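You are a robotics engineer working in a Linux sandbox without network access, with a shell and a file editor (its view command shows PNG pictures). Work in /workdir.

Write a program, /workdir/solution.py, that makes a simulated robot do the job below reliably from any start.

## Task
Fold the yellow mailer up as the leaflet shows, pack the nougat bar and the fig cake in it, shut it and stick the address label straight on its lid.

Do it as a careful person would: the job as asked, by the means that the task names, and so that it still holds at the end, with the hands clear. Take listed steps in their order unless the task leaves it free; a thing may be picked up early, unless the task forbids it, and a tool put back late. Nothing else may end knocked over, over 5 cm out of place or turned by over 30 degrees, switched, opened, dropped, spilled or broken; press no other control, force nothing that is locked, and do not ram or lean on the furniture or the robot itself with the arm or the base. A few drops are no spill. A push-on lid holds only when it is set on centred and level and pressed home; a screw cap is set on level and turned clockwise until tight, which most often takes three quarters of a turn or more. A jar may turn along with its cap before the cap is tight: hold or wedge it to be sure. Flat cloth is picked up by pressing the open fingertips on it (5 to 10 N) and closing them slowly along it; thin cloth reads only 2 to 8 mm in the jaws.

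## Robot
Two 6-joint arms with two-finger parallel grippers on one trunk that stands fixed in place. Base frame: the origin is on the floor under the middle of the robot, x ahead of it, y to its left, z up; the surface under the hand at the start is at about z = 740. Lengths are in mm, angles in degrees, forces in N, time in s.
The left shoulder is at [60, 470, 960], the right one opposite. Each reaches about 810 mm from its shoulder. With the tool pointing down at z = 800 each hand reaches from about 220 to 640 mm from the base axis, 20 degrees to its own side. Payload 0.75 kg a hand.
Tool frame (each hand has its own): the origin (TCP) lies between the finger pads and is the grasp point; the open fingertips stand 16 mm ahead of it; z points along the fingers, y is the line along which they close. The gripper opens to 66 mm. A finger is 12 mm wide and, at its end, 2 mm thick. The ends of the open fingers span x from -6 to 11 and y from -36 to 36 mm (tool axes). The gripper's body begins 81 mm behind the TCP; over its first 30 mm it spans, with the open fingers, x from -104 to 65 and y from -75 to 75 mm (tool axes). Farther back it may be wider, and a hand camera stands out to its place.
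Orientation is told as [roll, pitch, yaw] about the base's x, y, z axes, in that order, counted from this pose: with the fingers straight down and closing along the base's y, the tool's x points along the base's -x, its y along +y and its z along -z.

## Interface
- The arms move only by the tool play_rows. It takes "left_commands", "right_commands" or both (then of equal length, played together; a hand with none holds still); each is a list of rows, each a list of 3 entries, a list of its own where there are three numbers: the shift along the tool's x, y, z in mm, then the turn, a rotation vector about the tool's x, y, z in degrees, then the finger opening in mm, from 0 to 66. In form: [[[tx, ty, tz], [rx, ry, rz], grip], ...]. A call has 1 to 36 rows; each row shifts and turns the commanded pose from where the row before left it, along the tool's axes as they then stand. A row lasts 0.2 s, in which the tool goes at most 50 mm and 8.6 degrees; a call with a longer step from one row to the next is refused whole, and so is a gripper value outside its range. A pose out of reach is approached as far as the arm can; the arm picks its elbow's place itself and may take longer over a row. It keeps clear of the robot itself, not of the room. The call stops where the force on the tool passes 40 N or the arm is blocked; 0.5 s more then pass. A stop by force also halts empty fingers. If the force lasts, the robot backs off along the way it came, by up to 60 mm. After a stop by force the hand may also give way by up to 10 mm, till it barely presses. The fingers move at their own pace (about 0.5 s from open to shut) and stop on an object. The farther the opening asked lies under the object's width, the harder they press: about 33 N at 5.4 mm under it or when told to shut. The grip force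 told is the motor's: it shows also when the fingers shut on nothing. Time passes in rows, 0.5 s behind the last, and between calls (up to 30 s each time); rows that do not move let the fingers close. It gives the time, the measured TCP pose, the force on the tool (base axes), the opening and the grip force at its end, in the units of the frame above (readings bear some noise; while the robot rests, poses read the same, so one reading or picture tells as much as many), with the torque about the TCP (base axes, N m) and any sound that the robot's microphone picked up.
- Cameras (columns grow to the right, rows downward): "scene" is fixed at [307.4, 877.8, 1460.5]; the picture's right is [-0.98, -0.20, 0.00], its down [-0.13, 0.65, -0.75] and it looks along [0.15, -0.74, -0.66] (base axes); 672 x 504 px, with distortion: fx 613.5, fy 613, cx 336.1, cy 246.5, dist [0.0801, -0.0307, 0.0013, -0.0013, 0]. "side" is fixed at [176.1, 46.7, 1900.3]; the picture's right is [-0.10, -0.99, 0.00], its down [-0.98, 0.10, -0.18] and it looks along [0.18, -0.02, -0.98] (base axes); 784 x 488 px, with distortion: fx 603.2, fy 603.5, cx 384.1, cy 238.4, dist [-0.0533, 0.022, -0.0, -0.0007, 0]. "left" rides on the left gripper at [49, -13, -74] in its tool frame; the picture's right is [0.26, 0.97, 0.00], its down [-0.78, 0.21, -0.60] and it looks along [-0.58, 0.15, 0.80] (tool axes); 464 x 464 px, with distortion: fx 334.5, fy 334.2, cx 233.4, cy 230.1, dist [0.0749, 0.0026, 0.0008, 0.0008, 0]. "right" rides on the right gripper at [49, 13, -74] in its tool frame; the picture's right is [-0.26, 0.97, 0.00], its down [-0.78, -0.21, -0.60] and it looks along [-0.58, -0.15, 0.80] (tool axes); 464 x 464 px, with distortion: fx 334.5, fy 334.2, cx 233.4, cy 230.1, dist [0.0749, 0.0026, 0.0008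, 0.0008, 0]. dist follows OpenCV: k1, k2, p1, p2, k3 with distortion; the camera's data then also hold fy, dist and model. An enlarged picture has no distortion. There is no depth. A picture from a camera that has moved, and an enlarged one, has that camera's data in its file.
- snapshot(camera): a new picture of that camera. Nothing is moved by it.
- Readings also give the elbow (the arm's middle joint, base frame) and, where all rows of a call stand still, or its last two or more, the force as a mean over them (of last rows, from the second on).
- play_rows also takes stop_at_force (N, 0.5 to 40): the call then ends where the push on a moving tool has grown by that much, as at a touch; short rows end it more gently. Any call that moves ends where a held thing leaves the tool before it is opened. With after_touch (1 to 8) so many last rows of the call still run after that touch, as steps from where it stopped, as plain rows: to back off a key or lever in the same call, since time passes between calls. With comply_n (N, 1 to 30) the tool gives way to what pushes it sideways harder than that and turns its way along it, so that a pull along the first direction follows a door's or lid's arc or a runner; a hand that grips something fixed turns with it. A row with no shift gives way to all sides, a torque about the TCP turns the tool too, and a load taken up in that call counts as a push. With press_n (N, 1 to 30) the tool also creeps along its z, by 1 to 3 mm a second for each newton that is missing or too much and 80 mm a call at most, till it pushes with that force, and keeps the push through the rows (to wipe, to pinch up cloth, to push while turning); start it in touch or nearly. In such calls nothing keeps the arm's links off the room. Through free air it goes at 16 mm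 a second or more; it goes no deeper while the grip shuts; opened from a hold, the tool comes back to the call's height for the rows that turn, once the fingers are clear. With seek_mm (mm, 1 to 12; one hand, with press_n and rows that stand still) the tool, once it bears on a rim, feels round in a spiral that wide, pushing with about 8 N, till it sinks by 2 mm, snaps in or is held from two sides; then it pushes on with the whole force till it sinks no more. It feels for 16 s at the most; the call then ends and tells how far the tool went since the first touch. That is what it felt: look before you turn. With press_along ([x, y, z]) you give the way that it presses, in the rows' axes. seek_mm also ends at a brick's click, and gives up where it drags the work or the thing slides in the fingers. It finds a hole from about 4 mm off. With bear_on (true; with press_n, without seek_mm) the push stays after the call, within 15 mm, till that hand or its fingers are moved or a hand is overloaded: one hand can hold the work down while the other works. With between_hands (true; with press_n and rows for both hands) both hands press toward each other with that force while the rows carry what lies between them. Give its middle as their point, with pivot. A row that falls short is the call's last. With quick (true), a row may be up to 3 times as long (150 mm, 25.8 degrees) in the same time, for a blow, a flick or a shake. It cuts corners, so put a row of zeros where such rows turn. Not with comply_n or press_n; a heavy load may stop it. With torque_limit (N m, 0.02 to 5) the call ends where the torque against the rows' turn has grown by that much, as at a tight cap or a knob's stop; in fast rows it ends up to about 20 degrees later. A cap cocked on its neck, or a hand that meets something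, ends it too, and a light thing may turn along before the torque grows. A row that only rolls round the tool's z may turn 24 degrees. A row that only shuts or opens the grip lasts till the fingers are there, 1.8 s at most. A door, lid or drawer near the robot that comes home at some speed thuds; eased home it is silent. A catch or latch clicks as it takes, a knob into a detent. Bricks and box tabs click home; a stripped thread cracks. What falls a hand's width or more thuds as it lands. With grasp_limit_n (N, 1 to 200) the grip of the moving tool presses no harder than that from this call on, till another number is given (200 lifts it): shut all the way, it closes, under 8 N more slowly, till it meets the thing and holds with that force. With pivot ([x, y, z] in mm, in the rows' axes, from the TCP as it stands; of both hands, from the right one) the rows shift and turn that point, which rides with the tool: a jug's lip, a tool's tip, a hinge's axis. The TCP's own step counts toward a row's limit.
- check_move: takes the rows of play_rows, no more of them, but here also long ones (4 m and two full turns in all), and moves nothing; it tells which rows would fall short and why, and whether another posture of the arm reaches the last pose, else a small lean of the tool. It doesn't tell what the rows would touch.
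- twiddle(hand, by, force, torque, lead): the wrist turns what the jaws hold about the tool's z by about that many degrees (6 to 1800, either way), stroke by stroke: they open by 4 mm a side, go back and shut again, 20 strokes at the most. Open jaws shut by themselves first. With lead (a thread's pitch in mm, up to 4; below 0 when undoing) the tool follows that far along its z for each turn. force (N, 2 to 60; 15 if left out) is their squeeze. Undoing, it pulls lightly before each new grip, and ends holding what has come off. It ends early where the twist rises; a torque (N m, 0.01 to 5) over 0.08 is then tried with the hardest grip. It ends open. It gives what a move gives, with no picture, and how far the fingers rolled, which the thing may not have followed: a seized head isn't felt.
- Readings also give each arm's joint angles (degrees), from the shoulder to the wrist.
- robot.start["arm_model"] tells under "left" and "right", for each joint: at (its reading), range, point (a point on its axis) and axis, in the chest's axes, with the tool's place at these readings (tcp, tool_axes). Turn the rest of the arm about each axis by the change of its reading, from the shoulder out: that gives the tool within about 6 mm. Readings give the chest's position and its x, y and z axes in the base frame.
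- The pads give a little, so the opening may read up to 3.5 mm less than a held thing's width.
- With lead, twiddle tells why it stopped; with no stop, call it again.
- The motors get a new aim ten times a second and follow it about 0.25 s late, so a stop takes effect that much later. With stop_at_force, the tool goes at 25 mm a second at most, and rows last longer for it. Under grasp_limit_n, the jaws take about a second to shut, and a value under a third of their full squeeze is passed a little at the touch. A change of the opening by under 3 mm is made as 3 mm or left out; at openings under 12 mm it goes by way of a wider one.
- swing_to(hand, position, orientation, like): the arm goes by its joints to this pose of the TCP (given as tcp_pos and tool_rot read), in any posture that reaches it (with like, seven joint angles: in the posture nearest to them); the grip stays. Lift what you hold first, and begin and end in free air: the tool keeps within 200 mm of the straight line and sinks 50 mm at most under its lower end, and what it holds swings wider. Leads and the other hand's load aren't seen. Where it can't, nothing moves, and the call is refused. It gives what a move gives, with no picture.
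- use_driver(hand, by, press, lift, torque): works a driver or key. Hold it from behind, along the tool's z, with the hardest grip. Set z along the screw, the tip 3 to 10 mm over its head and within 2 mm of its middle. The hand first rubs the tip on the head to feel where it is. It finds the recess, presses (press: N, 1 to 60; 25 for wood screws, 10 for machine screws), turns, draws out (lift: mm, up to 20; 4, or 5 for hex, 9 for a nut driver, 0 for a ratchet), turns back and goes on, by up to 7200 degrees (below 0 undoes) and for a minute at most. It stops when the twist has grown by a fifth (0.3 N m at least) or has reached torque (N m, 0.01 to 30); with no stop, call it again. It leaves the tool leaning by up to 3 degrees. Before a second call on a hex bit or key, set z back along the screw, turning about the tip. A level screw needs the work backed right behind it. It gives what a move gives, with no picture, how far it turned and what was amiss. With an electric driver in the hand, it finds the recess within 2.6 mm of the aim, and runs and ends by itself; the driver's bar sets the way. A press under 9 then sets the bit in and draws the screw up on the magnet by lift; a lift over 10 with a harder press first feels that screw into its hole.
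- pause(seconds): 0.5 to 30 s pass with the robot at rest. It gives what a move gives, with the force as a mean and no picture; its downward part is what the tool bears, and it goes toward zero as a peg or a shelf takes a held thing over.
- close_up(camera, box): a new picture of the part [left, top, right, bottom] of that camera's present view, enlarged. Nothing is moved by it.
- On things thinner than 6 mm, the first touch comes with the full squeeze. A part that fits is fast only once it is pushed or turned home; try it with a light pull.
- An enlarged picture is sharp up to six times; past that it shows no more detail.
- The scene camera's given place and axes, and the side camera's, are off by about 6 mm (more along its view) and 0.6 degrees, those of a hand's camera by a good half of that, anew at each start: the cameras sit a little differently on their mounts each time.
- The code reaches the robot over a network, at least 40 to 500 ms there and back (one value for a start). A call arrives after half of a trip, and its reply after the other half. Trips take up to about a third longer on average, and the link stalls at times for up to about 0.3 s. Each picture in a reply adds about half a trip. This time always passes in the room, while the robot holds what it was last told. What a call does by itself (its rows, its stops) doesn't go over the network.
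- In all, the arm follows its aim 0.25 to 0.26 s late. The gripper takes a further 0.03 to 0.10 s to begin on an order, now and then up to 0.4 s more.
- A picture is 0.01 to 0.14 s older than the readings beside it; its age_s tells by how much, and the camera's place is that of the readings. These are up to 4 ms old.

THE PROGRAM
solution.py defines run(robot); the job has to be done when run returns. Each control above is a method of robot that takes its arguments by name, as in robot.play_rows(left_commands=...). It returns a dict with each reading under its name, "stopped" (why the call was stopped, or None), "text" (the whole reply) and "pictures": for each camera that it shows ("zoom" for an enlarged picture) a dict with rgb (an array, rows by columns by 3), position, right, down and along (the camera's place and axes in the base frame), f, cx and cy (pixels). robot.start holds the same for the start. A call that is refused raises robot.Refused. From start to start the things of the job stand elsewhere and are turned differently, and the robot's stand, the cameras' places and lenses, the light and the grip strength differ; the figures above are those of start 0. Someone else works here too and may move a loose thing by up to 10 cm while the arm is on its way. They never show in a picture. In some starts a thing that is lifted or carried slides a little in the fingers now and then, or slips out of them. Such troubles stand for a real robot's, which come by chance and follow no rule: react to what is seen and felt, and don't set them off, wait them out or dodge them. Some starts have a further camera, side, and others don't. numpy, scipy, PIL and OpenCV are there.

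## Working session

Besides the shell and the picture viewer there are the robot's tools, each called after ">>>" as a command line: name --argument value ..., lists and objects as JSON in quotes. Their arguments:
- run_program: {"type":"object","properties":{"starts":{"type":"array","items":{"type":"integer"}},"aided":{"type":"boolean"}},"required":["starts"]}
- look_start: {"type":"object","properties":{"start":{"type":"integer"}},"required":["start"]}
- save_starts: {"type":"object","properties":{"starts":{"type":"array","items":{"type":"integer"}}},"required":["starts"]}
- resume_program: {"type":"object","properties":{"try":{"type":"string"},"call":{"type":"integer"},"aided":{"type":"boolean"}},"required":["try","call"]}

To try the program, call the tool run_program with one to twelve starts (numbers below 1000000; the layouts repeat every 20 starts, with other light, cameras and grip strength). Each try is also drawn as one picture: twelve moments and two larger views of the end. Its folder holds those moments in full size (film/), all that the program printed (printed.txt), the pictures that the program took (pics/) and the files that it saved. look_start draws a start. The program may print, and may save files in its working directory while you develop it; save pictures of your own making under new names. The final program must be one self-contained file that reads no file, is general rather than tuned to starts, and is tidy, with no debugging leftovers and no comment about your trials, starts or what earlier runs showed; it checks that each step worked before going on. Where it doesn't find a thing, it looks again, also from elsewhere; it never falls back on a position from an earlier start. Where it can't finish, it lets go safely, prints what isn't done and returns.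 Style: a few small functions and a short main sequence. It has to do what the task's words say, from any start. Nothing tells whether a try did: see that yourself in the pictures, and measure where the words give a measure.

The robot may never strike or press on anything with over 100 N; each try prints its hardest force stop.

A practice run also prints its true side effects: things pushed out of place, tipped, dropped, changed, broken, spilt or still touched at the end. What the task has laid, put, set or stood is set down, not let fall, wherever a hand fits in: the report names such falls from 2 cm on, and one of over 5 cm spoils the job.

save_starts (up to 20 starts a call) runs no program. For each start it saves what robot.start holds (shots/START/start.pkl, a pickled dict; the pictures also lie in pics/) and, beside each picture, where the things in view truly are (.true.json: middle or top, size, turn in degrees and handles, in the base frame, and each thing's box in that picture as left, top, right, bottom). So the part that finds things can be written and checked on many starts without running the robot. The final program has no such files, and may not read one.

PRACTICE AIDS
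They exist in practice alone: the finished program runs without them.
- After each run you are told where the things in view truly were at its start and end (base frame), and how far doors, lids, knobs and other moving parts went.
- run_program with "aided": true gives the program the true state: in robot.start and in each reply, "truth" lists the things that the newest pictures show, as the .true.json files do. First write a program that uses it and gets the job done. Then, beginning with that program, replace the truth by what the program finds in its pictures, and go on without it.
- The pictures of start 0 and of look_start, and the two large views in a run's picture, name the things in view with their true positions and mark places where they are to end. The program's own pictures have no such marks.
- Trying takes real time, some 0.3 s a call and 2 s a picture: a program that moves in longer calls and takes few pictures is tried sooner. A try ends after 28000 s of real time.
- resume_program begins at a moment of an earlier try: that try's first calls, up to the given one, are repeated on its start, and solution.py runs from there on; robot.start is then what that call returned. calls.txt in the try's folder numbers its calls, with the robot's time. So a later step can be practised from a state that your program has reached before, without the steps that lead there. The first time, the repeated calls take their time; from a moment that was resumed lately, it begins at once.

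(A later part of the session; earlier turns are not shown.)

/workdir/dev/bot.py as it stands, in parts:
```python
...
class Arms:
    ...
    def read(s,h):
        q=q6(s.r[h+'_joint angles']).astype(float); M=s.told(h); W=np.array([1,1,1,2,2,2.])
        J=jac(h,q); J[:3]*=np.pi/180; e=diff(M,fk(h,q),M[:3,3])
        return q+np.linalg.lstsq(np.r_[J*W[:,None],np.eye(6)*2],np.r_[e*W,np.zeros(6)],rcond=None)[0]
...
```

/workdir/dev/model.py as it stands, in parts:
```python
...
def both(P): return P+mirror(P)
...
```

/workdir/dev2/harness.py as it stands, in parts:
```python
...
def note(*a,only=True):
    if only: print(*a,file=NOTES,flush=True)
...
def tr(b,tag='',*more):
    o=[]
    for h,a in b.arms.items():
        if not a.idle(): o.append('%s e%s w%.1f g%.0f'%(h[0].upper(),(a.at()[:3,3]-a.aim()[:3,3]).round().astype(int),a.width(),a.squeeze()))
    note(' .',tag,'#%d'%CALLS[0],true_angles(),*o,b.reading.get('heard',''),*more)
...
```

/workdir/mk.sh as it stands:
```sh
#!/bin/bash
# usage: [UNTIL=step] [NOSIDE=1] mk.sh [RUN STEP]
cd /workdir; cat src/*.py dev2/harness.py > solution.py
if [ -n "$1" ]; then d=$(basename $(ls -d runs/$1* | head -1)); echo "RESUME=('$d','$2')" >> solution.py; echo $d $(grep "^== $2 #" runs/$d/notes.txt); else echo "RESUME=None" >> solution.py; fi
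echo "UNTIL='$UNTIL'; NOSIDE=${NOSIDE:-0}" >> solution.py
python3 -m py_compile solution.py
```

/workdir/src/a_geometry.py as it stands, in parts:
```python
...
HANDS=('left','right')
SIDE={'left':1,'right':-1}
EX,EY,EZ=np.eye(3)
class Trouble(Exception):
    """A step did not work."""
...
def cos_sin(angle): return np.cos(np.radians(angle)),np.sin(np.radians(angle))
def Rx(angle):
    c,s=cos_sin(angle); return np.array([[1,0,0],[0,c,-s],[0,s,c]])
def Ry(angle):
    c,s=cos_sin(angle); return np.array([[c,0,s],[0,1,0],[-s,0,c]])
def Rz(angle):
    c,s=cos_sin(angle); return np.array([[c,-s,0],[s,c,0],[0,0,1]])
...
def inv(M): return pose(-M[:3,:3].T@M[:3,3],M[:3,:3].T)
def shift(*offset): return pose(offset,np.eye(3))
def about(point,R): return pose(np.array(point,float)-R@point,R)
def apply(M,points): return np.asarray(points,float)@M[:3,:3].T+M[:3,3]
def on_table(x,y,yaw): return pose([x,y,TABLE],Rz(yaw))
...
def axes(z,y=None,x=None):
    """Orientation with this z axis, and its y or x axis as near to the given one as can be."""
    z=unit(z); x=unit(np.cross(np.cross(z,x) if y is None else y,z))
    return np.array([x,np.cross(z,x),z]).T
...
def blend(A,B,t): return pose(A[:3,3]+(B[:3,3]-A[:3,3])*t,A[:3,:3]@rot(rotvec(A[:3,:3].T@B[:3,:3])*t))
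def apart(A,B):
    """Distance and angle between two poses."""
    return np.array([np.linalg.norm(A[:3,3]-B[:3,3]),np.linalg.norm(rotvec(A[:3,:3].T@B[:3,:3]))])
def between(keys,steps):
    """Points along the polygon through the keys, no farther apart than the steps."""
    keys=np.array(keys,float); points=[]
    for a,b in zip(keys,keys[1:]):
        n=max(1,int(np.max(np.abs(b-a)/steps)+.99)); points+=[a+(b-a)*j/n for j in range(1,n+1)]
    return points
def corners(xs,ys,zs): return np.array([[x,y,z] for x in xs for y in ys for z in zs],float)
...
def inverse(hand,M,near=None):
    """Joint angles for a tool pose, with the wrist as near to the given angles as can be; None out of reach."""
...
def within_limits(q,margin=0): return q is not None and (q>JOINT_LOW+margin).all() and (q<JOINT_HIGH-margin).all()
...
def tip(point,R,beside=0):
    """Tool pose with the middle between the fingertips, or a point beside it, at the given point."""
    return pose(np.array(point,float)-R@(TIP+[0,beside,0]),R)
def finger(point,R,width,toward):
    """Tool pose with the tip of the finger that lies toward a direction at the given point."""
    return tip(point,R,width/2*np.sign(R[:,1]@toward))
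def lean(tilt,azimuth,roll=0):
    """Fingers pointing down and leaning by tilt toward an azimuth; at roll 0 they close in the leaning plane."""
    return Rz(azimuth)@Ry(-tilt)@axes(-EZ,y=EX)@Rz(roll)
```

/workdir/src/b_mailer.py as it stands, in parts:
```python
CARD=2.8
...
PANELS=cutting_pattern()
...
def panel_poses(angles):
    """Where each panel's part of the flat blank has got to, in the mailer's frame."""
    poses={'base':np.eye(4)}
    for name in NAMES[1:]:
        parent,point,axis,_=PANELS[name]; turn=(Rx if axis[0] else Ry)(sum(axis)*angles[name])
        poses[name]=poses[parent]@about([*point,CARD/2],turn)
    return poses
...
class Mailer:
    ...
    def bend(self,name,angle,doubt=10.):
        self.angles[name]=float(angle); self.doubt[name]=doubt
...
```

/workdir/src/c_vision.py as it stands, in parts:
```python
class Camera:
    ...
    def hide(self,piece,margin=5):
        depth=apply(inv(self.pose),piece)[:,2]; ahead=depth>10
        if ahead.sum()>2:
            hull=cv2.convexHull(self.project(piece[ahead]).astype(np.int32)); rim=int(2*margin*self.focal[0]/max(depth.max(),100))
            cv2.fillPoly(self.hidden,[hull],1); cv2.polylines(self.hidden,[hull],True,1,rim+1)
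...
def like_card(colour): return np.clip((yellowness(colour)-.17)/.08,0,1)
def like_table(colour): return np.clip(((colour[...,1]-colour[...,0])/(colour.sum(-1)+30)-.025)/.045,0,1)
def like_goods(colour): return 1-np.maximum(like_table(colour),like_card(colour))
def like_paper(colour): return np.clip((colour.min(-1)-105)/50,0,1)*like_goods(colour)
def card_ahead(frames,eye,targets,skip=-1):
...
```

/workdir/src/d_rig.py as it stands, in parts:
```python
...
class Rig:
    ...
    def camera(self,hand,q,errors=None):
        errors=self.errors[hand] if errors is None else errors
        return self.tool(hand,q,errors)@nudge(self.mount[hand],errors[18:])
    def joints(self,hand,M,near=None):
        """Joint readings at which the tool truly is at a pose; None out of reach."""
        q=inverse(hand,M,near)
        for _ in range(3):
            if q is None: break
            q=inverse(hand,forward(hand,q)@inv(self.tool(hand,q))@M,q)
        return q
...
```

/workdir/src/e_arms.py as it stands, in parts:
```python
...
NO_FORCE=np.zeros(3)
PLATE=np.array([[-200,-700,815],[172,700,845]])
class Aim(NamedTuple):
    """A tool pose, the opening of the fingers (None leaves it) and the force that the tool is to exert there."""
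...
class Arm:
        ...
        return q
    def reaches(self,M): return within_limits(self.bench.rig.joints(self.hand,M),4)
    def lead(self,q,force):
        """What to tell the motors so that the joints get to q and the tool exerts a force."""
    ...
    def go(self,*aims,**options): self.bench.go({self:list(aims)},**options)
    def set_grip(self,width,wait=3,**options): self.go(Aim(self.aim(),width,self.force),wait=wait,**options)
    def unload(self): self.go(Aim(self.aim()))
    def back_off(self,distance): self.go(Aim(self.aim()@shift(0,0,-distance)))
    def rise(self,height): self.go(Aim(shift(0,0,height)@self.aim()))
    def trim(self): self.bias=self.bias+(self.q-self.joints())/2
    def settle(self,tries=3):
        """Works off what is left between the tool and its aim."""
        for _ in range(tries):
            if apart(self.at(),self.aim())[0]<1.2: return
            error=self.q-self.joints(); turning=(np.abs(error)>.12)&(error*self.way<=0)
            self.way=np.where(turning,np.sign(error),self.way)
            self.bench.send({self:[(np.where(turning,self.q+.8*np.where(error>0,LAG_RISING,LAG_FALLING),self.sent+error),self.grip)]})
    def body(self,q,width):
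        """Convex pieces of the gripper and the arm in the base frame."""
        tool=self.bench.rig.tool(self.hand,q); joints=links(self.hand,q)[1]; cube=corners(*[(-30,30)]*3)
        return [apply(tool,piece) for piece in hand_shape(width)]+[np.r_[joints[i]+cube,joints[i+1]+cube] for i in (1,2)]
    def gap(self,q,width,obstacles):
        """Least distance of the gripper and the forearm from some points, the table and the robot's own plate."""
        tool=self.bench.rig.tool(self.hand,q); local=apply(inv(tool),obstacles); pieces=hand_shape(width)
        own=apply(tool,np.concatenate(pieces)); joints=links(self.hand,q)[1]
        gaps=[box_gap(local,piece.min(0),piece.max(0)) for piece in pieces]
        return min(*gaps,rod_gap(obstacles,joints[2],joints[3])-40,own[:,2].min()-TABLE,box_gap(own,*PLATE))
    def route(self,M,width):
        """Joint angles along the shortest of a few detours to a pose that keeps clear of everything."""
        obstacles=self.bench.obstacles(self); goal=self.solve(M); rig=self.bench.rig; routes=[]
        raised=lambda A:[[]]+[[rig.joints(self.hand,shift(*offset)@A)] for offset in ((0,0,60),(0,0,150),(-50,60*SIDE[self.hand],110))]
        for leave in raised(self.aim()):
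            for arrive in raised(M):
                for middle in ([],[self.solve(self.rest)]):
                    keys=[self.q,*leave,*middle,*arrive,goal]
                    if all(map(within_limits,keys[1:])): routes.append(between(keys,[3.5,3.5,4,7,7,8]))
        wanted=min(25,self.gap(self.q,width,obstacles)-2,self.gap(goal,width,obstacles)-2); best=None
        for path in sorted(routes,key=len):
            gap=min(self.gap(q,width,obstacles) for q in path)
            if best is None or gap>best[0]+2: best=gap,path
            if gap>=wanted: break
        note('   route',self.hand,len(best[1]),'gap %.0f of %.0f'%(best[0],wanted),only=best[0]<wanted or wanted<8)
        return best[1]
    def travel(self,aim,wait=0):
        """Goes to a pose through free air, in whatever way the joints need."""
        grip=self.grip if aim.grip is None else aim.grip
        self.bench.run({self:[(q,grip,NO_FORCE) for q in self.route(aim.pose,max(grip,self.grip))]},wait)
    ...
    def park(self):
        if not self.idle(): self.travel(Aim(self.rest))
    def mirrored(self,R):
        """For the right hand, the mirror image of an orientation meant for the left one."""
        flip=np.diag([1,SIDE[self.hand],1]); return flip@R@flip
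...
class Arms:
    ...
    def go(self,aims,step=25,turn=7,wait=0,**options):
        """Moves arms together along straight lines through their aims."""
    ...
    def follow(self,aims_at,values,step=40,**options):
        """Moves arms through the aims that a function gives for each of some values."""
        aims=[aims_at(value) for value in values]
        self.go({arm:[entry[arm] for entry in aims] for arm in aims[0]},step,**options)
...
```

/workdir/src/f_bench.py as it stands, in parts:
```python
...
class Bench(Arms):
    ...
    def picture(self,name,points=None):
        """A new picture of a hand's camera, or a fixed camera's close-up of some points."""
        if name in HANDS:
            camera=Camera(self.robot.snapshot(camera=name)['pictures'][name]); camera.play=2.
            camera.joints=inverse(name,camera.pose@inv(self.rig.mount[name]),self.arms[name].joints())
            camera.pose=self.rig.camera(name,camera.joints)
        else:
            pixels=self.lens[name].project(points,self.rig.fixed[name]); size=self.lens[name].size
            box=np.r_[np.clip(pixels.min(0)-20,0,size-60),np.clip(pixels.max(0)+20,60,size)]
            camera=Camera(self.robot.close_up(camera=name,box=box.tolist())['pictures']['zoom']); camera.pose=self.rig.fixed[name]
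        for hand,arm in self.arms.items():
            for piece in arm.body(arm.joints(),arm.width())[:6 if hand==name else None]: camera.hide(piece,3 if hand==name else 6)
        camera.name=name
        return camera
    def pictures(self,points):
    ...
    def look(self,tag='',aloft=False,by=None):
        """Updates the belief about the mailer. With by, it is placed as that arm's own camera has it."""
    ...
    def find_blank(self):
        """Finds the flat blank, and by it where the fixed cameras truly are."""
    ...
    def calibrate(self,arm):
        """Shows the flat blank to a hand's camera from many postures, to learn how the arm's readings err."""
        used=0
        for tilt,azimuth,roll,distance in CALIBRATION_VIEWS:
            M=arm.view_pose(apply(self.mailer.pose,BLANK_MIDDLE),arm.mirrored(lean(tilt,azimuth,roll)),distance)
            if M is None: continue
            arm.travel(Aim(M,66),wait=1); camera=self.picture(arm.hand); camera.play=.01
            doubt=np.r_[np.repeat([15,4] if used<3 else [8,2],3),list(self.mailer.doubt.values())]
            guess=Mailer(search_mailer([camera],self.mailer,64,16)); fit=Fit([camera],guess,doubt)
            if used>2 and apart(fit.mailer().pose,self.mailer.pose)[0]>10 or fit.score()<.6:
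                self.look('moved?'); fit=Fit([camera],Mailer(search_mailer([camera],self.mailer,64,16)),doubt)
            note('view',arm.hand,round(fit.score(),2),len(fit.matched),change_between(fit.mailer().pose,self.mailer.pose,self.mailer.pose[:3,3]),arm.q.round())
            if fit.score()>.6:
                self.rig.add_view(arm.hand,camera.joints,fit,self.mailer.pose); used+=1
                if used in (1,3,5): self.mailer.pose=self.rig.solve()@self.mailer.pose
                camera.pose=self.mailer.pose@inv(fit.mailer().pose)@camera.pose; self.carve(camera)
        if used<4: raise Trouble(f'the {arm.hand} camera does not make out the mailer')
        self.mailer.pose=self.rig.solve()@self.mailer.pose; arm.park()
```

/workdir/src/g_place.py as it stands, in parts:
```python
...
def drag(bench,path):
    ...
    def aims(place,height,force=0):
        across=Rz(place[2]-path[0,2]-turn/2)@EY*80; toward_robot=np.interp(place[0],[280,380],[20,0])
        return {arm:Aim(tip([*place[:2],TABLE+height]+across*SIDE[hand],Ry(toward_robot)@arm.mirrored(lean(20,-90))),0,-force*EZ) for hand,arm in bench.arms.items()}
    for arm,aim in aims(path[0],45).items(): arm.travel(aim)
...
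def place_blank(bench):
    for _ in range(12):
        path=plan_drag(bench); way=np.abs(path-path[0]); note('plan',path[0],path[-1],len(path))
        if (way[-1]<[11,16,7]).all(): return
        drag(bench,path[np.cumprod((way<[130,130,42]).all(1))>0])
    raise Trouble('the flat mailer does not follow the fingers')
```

```bash
cd /workdir && cat > dev2/sub.py <<'E'
def sub(f,*pairs):
    p='/workdir/src/%s'%[x for x in sorted(__import__('os').listdir('/workdir/src')) if x.startswith(f)][0]; s=open(p).read()
    for a,b in zip(pairs[::2],pairs[1::2]):
        if s.count(a)!=1: print('!! %d matches in %s: %s'%(s.count(a),f,a[:70]))
        else: s=s.replace(a,b)
    open(p,'w').write(s)
E
python3 - <<'E'
exec(open('/workdir/dev2/sub.py').read())
sub('c',"def like_table(colour): return np.clip(((colour[...,1]-colour[...,0])/(colour.sum(-1)+30)-.025)/.045,0,1)",
'''def like_table(colour):
    red,green,blue=np.moveaxis(colour/(colour.sum(-1,keepdims=True)+30),-1,0)
    return np.clip(np.minimum(2*green-red-blue-.05,green-red-.01)/.04,0,1)''')
sub('e',"cube=corners(*[(-30,30)]*3)","cube=corners(*[(-23,23)]*3)",
"def reaches(self,M): return within_limits(self.bench.rig.joints(self.hand,M),4)",
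'''def reaches(self,M):
        q=self.bench.rig.joints(self.hand,M); return within_limits(q,4) and q[2]>28 and q[4]>15''')
sub('f','''            camera.joints=inverse(name,camera.pose@inv(self.rig.mount[name]),self.arms[name].joints())
            camera.pose=self.rig.camera(name,camera.joints)
''','''            camera.pose=self.rig.camera(name,self.arms[name].joints())
''',"camera.joints,fit","arm.joints(),fit",
"        camera.name=name\n","        camera.hide(corners(np.linspace(*PLATE[:,0],9),np.linspace(*PLATE[:,1],29),PLATE[:,2])); camera.name=name\n")
sub('g',"arm.mirrored(lean(20,-90))","arm.mirrored(lean(20,-90,180))")
E
cat > src/h_hold.py <<'E'
class End:
    """The mailer as one hand has it before it: that hand's end is +x, so that one set of moves serves both."""
    def __init__(self,bench,hand):
        self.bench=bench; self.hand=hand; self.near=bench.arms[hand]; self.far=bench.arms[HANDS[hand=='left']]
        self.flip=np.diag([-SIDE[hand],1,1,1.]); self.flip_tool=np.diag([1,-SIDE[hand],1,1.])
    def name(self,panel): return panel if panel in PANELS else f'{self.hand} {panel}'
    def __getitem__(self,panel): return self.bench.mailer.angles[self.name(panel)]
    def __setitem__(self,panel,angle): self.bench.mailer.bend(self.name(panel),angle)
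    def panel(self,panel): return self.flip@panel_poses(self.bench.mailer.angles)[self.name(panel)]@self.flip
    def local(self,M): return inv(self.bench.mailer.pose@self.flip)@M@self.flip_tool
    def aim(self,M,grip=None,force=NO_FORCE):
        """The aim in the base frame for a tool pose and a force in this end's frame."""
        frame=self.bench.mailer.pose@self.flip; return Aim(frame@M@self.flip_tool,grip,frame[:3,:3]@force)
class Hold:
    """A hand's pinch on one panel of the mailer."""
    def __init__(self,end,panel,grasp=None):
        self.end=end; self.panel=panel; self.grasp=grasp; end.near.hold=self
        if grasp is None: self.renew()
    def renew(self): self.grasp=inv(self.end.panel(self.panel))@self.end.local(self.end.near.aim())
    def pose(self): return self.end.aim(self.end.panel(self.panel)@self.grasp).pose
def pinch(x,y,heading,camera_side):
    """Tool pose that takes the flat blank by its faces at x, y."""
    return tip([x,y,CARD/2],axes(Rz(heading)@EX,x=camera_side*Rz(heading)@EY))
def shut_on(end,panel,least=1.,most=4.5,grasp=None):
    """Shuts the fingers on a panel, and makes sure by their opening that they have it."""
    arm=end.near; arm.set_grip(0); tr(end.bench,'pinched '+panel)
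    if not least<arm.width()<most: raise Trouble(f'the {arm.hand} hand missed the {panel} panel')
    Hold(end,panel,grasp)
def let_go(arm,width=26,distance=70):
    arm.hold=None; arm.unload(); arm.set_grip(width); arm.back_off(distance)
def carry(bench,where=None,press=3,step=12,turn=4,wait=0,**angles):
    """Moves the mailer to a pose and its creases to some angles; the hands that pinch it go along."""
    mailer=bench.mailer; start=mailer.pose; where=start if where is None else where
    holders=[arm for arm in bench.arms.values() if arm.hold]; bends={name:(mailer.angles[name],angle) for name,angle in angles.items()}
    distance,angle=apart(start,where); count=int(max(distance/step,(angle+max([abs(b-a) for a,b in bends.values()],default=0))/turn))+1
    def aims(share):
        mailer.pose=blend(start,where,share)
        for name,(a,b) in bends.items(): mailer.bend(name,a+(b-a)*share)
        return {arm:Aim(arm.hold.pose(),0,-press*EZ) for arm in holders}
    bench.follow(aims,np.arange(1,count+1)/count,wait=wait)
    for arm in holders:
        if arm.width()<.8: arm.hold=None; raise Trouble(f'the mailer slipped out of the {arm.hand} hand')
E
cat > src/i_walls.py <<'E'
def polar(radius,angle,beside=0): return Ry(-angle)@[radius,0,-beside]
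def raise_front(end):
    """One hand lifts the front wall by its edge while the other holds the base down, and pinches it."""
    bench=end.bench; lifter,holder=end.near,end.far; place_blank(bench)
    crease=pose([30,-59,CARD/2],Rz(-90))
    def hold(height,force=NO_FORCE,y=8): return end.aim(tip([30,y,height],lean(31,0,90)),0,force)
    def corner(point,tilt,skew,yaw,width,force):
        R=Rz(yaw)@Ry(tilt)@axes(-EZ,y=EX)@Ry(skew); return end.aim(crease@pose(point-R@[-3,width/2,14.5],R),width,crease[:3,:3]@force)
    def stand(radius,height,force=NO_FORCE): return corner(np.array([radius,0,height-CARD/2]),5,2,-8,30,force)
    def arc(key):
        angle,radius,inward,upward,*posture=key; end['front']=angle
        return {lifter:corner(polar(radius,angle,CARD/2),*posture,polar(-inward,angle,-upward)),holder:hold(3,-(2+.6*inward)*EY-20*EZ,2)}
    def move(*keys): bench.follow(arc,keys,step=8,turn=4); tr(bench,'front %d'%keys[-1][0])
    holder.travel(hold(35)); lifter.travel(stand(64.5,35),wait=1); bench.look('edge',by=lifter)
    bench.go({holder:hold(10),lifter:stand(64.5,8)}); holder.settle(2); lifter.settle(2)
    bench.go({holder:[hold(3),hold(3,-20*EZ)],lifter:[stand(64.5,0),stand(64.5,0,-8*EZ)]},step=4); tr(bench,'down')
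    holder.go(hold(3,-6*EY-20*EZ),hold(3,-6*EY-20*EZ,-1.5),step=3); bench.mailer.pose=bench.mailer.pose@shift(0,-5,0)
    bench.go({lifter:stand(59.5,0,-18*EX-2*EZ),holder:hold(3,-13*EY-20*EZ,2)}); tr(bench,'load')
    move((3,59.5,18,1,5,2,-8,30),(6,59.5,18,2,5,2,-8,30),(6,59.5,18,1,5,-22,-8,30),(6,59.5,18,1,15,-22,12,30))
    move(*[(*key,6,22,-22,12,30) for key in ((22,59.5,8),(30,59,8),(40,58,6),(50,56,5))],(60,52,4,6,22,-15,6,30),(72,45,0,6,18,-10,0,30))
    bench.look('pushed')
    if end['front']<50: raise Trouble('the front wall slipped off the finger')
    move(*[(72,radius,0,4,18,-10,0,width) for radius,width in ((45,20),(34,12),(34,6),(34,2.8))])
    shut_on(end,'front'); holder.go(hold(12)); holder.back_off(130); holder.park(); bench.look('front held')
def crease_front(end):
    """Bends the front wall far enough over to make it stay up."""
    bench=end.bench; carry(bench,front=90,press=7); carry(bench,on_table(345,30,-90),front=100)
    carry(bench,front=144,press=8,wait=1); tr(bench,'over'); carry(bench,front=95); bench.look('creased')
def sloped(x,y,height,slope,roll):
    """Pose of the blank lifted at its front, with its far end on the table."""
    return on_table(x,y,-90)@about([-62,0,0],Ry(-roll))@shift(0,0,height)@about([0,59,0],Rx(-slope))
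def raise_back(end):
    """The other hand holds the blank up by its front wall, so that this one can take the back wall and bend it."""
    bench=end.bench; arm=end.near
    for slope,x,y in ((8,345,30),(16,340,25),(25,330,10),(37,305,-11)):
        carry(bench,sloped(x,y,225.5*cos_sin(slope)[1],slope,slope*.4),0,20,6,front=np.interp(slope,[0,37],[90,58]))
    tr(bench,'tipped'); bench.mailer.pose=end.far.at()@inv(end.far.aim())@bench.mailer.pose; held=end.far.hold.grasp
    grasp=pinch(80,89,214,1); end['back']=15; around=shift(0,0,-6)@end.panel('back')@grasp
    arm.travel(end.aim(shift(0,0,30)@around@shift(0,0,-80),60))
    arm.go(end.aim(around@shift(0,0,-70)),end.aim(around),step=15); arm.settle(); tr(bench,'around')
    arm.go(end.aim(end.panel('back')@grasp,0)); shut_on(end,'back',grasp=grasp)
    carry(bench,sloped(335,20,85,15,5),0,front=75,back=45); tr(bench,'half')
    carry(bench,on_table(390,30,-90),front=92,back=80); tr(bench,'down')
    let_go(end.far,24,60); end.far.park(); carry(bench,back=108,press=8,wait=1); tr(bench,'over'); carry(bench,back=91)
    carry(bench,on_table(455,30,-90)); carry(bench,press=12,wait=1); bench.look('walls')
E
cat > src/j_sides.py <<'E'
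def fold_ear(end,wall,farthest):
    """Pushes the ear of the front or back wall in, and beyond, so that it stays there."""
    bench=end.bench; arm=end.near; ear=wall+' ear'; sign=1 if wall=='back' else -1; slant=cos_sin(end[wall])[0]
    def aims(angle):
        end[ear]=np.clip(angle,0,178); by=lambda *values:np.interp(angle,[0,60,90,160],values); height=by(21,22,23,23)
        R=Rz(sign*by(5,-2,-6,-18 if wall=='back' else -9))@Ry(by(52,55,58,62))@axes(-EZ,x=EX)
        point=[95,59-CARD/2+height*slant,height]+Rz(-angle)@[by(42,41,40,37),by(10,5,5,4),0]
        return {arm:end.aim(tip(point*[1,sign,1],R),0)}
    before=end[ear]; start=aims(min(before,60)-18)[arm].pose; end[ear]=before
    arm.travel(Aim(shift(0,0,75)@start@shift(0,0,-35),0)); arm.go(Aim(shift(0,0,20)@start@shift(0,0,-15)),Aim(start),step=15)
    bench.follow(aims,np.ravel(between([[min(before,60)-18],[farthest]],8)),wait=1); tr(bench,'ear in')
    bench.follow(aims,np.ravel(between([[farthest],[72]],6))); end[ear]=80; arm.back_off(30); arm.rise(60); bench.look(ear)
def under_side(end):
    """Gets a fingertip under the side's flaps while the other hand tips the mailer; gives the posture it has there."""
    bench=end.bench; arm=end.near; flat=bench.mailer.pose; R=Ry(42)@axes(-EZ,x=-EY)
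    by_back_wall=end.far.hold.panel=='back'
    if by_back_wall:
        way=[end.aim(tip(point,R),0) for point in ([260,40,80],[238,40,23],[212,40,23],[210,38,36])]
        carry(bench,flat@about([0,-59,0],Rx(24)),2,wait=1,back=76)
    else:
        way=[end.aim(tip(point,R),0) for point in ([245,0,140],[228,0,72],[182,0,72])]
        carry(bench,shift(0,0,42)@flat@end.flip@about([-100,0,0],Ry(-12))@end.flip,2,wait=1)
    tr(bench,'tipped'); arm.travel(way[0]); arm.go(*way[1:],step=12); tr(bench,'at edge')
    carry(bench,flat,12,**{'back':80}if by_back_wall else {}); end['outer'],end['top'],end['inner']=(14,3,4) if by_back_wall else (38,6,6); bench.look('lowered')
    return [(14,7,48,36,42,0,0,0),(25,12,40,28,42,0,0,0)] if by_back_wall else [(38,12,28,0,42,0,0,0)]
def roll_side(end):
    """Raises the outer wall and rolls the inner one over the ears, with one finger holding the front wall upright."""
    bench=end.bench; arm=end.near; keys=under_side(end)
    def aims(key):
        outer,roll,radius,y,outward,forward,yaw,width=key
        end['outer']=outer; end['top']=np.interp(roll,[0,28,95,180],[0,14,78,90]); end['inner']=roll-end['top']
        R=Ry(outward)@Rx(forward)@Rz(-yaw)@axes(-EZ,x=-EY)
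        return {arm:end.aim(tip(apply(end.panel('inner'),[164+radius,y,-1.5]),R,-width/2),width)}
    def move(tag,*more):
        keys.extend(more); bench.follow(aims,between(keys,[5,6,4,6,6,6,7,6]),wait=1); del keys[:-1]; tr(bench,tag)
    move('half',(60,14,17,-6,48,0,0,0)); bench.look('half')
    if end.far.hold.panel=='back': carry(bench,press=12,back=89); bench.look('wall')
    move('up',(78,24,19,-34,30,8,-30,0),(90,44,20,-34,6,12,-92,0)); bench.look('up')
    move('over',(90,48,20,-34,4,12,-92,66),(90,52,20,-34,4,36,-92,66)); end['front']=90
    move('upright',(90,66,20,-34,4,42,-92,33)); move('flat',(90,118,20,-34,4,32,-92,28)); move('locked',(90,150,20,-34,0,22,-92,26))
    move('swung',(90,150,20,-34,0,15,-92,56),(90,150,20,-32,4,12,-140,56),(90,150,20,-30,10,10,-180,45)); bench.look('swung')
    move('deep',(90,138,32,-30,8,8,-180,52),(90,140,45,-30,6,6,-180,52)); move('rolled',(90,160,46,-28,3,4,-180,27)); move('home',(90,170,46,-26,0,2,-180,17))
    bench.heard=''
    for tilt,x in ((3,91),(6,92),(9,93),(12,94),(0,95)):
        arm.go(end.aim(tip([x,-26,17],Ry(tilt)@Rx(2)@axes(-EZ,x=EY)),0),turn=2,wait=1); tr(bench,'rock %d'%tilt)
    end['top']=end['inner']=90; arm.set_grip(30); arm.back_off(70); bench.look('rolled')
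def press_top(end):
    """Presses the rolled wall down, so that its tabs go home."""
    def at(height,force=0): return end.aim(tip([92,-15,height],axes(-EZ,x=EY)),0,-force*EZ)
    arm=end.near; arm.go(at(75),at(68)); arm.settle(); arm.go(at(62),at(62,18),step=4,wait=1); tr(end.bench,'pressed'); arm.go(at(62),at(100))
def take_side(end):
    """This hand takes hold of its finished side wall, and the other one lets go."""
    def at(height): return end.aim(tip([94.8,-20,height],Rx(6)@axes(-EZ,x=EY)),30)
    arm=end.near; arm.travel(at(100)); arm.go(at(18),step=15); arm.settle(); shut_on(end,'outer',6,12)
    if end.far.hold: let_go(end.far,30); end.far.rise(60); end.far.park()
    end.bench.look('holds side')
def slide_to(bench,x,y):
    carry(bench,on_table(x,y,-90)); carry(bench,press=12,wait=1); bench.look('slid')
E
cat > src/k_lid.py <<'E'
def fold_wing(end):
    """Pushes a wing of the lid round with one finger and squeezes it flat with the other behind the lid."""
    bench=end.bench; arm=end.near; R=Ry(68)@axes(-EZ,x=EX); end['lid']=0
    def aims(angle):
        end['wing']=max(angle,0); point=apply(end.panel('lid'),[87,180,CARD/2])+Rz(-angle)@[38,np.interp(angle,[0,40,90,135],[8,4,3,1.5]),0]
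        width=np.clip(64-point[1],8,66) if angle>30 else 20
        return {arm:end.aim(finger(point,R,width,-EY),width)}
    start=aims(-20)[arm]; arm.travel(Aim(shift(0,0,40)@start.pose@shift(0,0,-50),start.grip)); arm.go(start,step=15)
    bench.follow(aims,np.arange(-12,173,8),wait=1); arm.set_grip(0); tr(bench,'wing flat')
    bench.follow(aims,np.arange(164,70,-8)); end['wing']=95; arm.back_off(50); bench.look('wing')
def pin_down(end):
    """This hand lets go of its wall and holds the mailer down by the wall's top."""
    def at(x,height,force=0): return end.aim(tip([x,0,height],Ry(45)@axes(-EZ,x=-EY)),0,-force*EZ)
    arm=end.near
    if arm.hold: let_go(arm,24); arm.go(end.aim(shift(90,-30,30)@end.local(arm.aim())))
    arm.travel(at(170,100)); end.bench.look('pin'); arm.go(at(100,80),at(95,68)); arm.settle(); arm.go(at(95,62),at(95,62,18),step=4); tr(end.bench,'pinned')
def crease_tuck(end):
    bench=end.bench; arm=end.near; grasp=pinch(71,255,172,-1); around=end.aim(end.panel('tuck')@grasp,30)
    arm.travel(Aim(around.pose@shift(0,0,-60),30)); arm.go(around,step=15); arm.settle(); shut_on(end,'tuck',grasp=grasp)
    carry(bench,press=0,turn=6,wait=1,tuck=104,lid=0); tr(bench,'creased'); carry(bench,press=0,turn=6,tuck=62)
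    let_go(arm,16,90); end['tuck']=52; bench.look('tuck')
def shut_lid(end):
    """Brings the lid down with a finger on each side of the tuck's crease, so that the tuck goes in behind the front wall."""
    bench=end.bench; arm=end.near
    def straddle(key):
        end['lid'],end['tuck'],radius,tilt,standoff,force,slack=key; lid=end.panel('lid')
        point=apply(end.panel('tuck'),[0,232.5+radius,-1-standoff]); width=(apply(lid,-EZ)-point)@lid[:3,2]/(Rx(tilt)@EY@lid[:3,2])
        width=np.clip(width+slack,1.8*slack,66)
        return end.aim(finger(point,Rx(tilt)@Ry(15)@axes(-EZ,x=EX),width,-EY),width,-force*lid[:3,1])
    def press(angle,force=8):
        end['lid']=angle
        return {arm:end.aim(finger(apply(end.panel('lid'),[0,196,-1]),Rx(20)@Ry(15)@axes(-EZ,x=EX),66,EY),66,-force*EZ)}
    keys=[(end['lid'],end['tuck'],33,5,15,0,25),(end['lid'],end['tuck'],33,5,0,0,20),(18,78,33,5,0,4,10),(42,103,33,5,0,5,0),(55,110,33,14,0,5,0),(64,110,32,20,0,5,0),(72,106,30,24,0,5,0)]
    start=straddle(keys[0]); arm.travel(end.aim(shift(150,0,30)@end.local(start.pose),start.grip)); arm.go(Aim(shift(0,0,25)@start.pose),start)
    for key in between(keys,[5,9,9,9,30,9,8]): arm.go(straddle(key)); arm.trim(); tr(bench,'lid %d %d'%tuple(key[:2]))
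    arm.bias=np.zeros(6); bench.go(press(72,4),wait=1); bench.look('opened')
    bench.follow(press,np.arange(75,91,3)); bench.go(press(90,15),wait=1); tr(bench,'shut'); arm.rise(70); end['tuck']=90
    end.far.unload(); end.far.rise(15); end.far.back_off(50); arm.park(); end.far.park(); bench.look('shut')
E
cat > src/z_main.py <<'E'
def survey(bench):
    for arm in bench.arms.values(): arm.park()
    bench.find_blank()
def fold_ears(end,farthest):
    for wall in ('front','back'): fold_ear(end,wall,farthest)
def steps(bench):
    left,right=End(bench,'left'),End(bench,'right')
    return [('survey',survey,bench),('calibrate left',bench.calibrate,left.near),('calibrate right',bench.calibrate,right.near),('place',place_blank,bench),
        ('front',raise_front,left),('crease',crease_front,left),('back',raise_back,right),
        ('left ears',fold_ears,left,146),('left side',roll_side,left),('left top',press_top,left),('left hold',take_side,left),('slide',slide_to,bench,385,100),
        ('right ears',fold_ears,right,165),('right side',roll_side,right),('right top',press_top,right),('centre',slide_to,bench,395,40),
        ('right wing',fold_wing,right),('right hold',take_side,right),('firm',slide_to,bench,395,40),('left wing',fold_wing,left),('pin',pin_down,right),
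        ('tuck',crease_tuck,left),('shut',shut_lid,left)]
E
sed -i 's/^def FAKE_WIDTH.*/def FAKE_WIDTH(s,h):\n    m=s.bench.mailer; return max(s.w[h],8. if m and m.angles[h+" inner"]>80 and forward(h,s.q[h])[2,3]<790 else 2.)/' dev2/fake.py
./mk.sh; python3 dev2/fake.py 11; grep -v "^view\|^solve\|^ \. \|^look" tmp/fake/notes.txt | cut -c1-200
```

```text
TROUBLE shut the left hand cannot reach [509.  50. 987.]
== survey #0 t 0.0 wall 0
fixed scene 0.96 [ 2.9  6.3  2.1 -0.6  0.1  0.1] [1.  1.2 1.2 0.1 0.2 0.1]
fixed side 0.97 [ 0.5  3.9  5.4 -0.  -0.2  0. ] [1.  1.  1.7 0.3 0.4 0.1]
== calibrate left #8 t 6.8 wall 2
== calibrate right #25 t 39.1 wall 8
== place #42 t 71.2 wall 15
plan [381.6  -8.2 -95.9] [465. -10. -90.] 9
plan [463.7  -7.  -89.9] [463.7  -7.  -89.9] 1
== front #58 t 91.6 wall 19
plan [463.7  -7.  -89.9] [463.7  -7.  -89.9] 1
   route right 12 gap 7 of 5
== crease #82 t 123.3 wall 23
== back #90 t 133.1 wall 24
== left ears #112 t 168.1 wall 26
== left side #132 t 198.5 wall 29
== left top #177 t 247.3 wall 37
== left hold #180 t 251.4 wall 37
== slide #191 t 264.4 wall 38
== right ears #196 t 267.4 wall 39
== right side #214 t 299.4 wall 41
   route right 14 gap 3 of -1
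== right top #254 t 345.1 wall 47
== centre #257 t 349.2 wall 47
== right wing #263 t 352.4 wall 49
   route right 12 gap 0 of -2
== right hold #273 t 369.4 wall 50
== firm #284 t 386.2 wall 51
== left wing #289 t 388.0 wall 52
== pin #298 t 404.6 wall 53
== tuck #309 t 417.7 wall 55
== shut #321 t 435.7 wall 57
TROUBLE the left hand cannot reach [509.  50. 987.] #322
```

```bash
cd /workdir && python3 - <<'E'
exec(open('/workdir/dev2/sub.py').read())
s=open('src/e_arms.py').read(); a=s.index("        wanted=min(25"); b=s.index("    def travel(")
sub('e',s[a:b],'''        ends=self.gap(self.q,width,obstacles),self.gap(goal,width,obstacles); best=-np.inf,None
        for path in sorted(routes,key=len):
            ramp=np.arange(len(path)); wanted=np.minimum(np.minimum(ends[0]+3*ramp,ends[1]+3*ramp[::-1])-2,25)
            margin=min(self.gap(q,width,obstacles)-least for q,least in zip(path,wanted))
            if margin>best[0]+2: best=margin,path
            if margin>=0: break
        note('   route',self.hand,len(best[1]),'margin %.0f'%best[0],np.round(ends),only=best[0]<0 or min(ends)<8)
        return best[1]
''')
sub('j',"        carry(bench,flat@about([0,-59,0],Rx(24)),2,wait=1,back=76)","        arm.travel(way[0]); carry(bench,flat@about([0,-59,0],Rx(24)),2,wait=1,back=76)",
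"        carry(bench,shift(0,0,42)","        arm.travel(way[0]); carry(bench,shift(0,0,42)","tr(bench,'tipped'); arm.travel(way[0]); ","tr(bench,'tipped'); ",
"    carry(bench,on_table(x,y,-90)); carry","    for arm in bench.arms.values():\n        if not arm.hold: arm.park()\n    carry(bench,on_table(x,y,-90)); carry")
E
./mk.sh; python3 dev2/fake.py 11; grep "route\|TROU" tmp/fake/notes.txt | cut -c1-200; grep "^look" tmp/fake/notes.txt | tail -4 | cut -c1-250
```

```text
TROUBLE shut the left hand cannot reach [509.  51. 987.]
   route right 12 margin 2 [39.  7.]
TROUBLE the left hand cannot reach [509.  51. 987.] #323
look slid #290 scsile 0.86 [393  42   0 -90]  front=84 back=73 ouL=87 toL=87? inL=96? beL=91? feL=67 ouR=90 toR=93? inR=93 beR=78 feR=77? wiR=85
look wing #299 scsile 0.90 [392  44   0 -90]  front=82 back=74 ouL=87 toL=86? inL=95? beL=92? feL=67 wiL=94? ouR=89 toR=93? inR=93 beR=76 feR=77? wiR=82
look pin #308 scsileri 0.84 [390  47   0 -90]  front=80 back=75 ouL=87 toL=85 inL=95 beL=91? feL=67 wiL=93? ouR=89 toR=94 inR=95 beR=73 feR=74 wiR=79
look tuck #322 scsileri 0.82 [392  49   0 -90]  front=75 back=76 tuck=54 ouL=87 toL=87 inL=97 beL=93 feL=65 wiL=93 ouR=88 toR=94 inR=93 beR=70 feR=74 wiR=76
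```

```bash
cd /workdir && python3 - <<'E'
exec(open('/workdir/dev2/sub.py').read())
sub('j',"tr(end.bench,'pressed'); arm.go(at(62),at(100))","""tr(end.bench,'pressed'); arm.go(at(62),at(100))
    for panel in ('outer','top','inner','front ear','back ear','front','back'): end.bench.mailer.bend(end.name(panel),90,.5 if ' ' in end.name(panel) else 1.5)""")
E
UNTIL='left side' ./mk.sh
```

```text
(no output)
```

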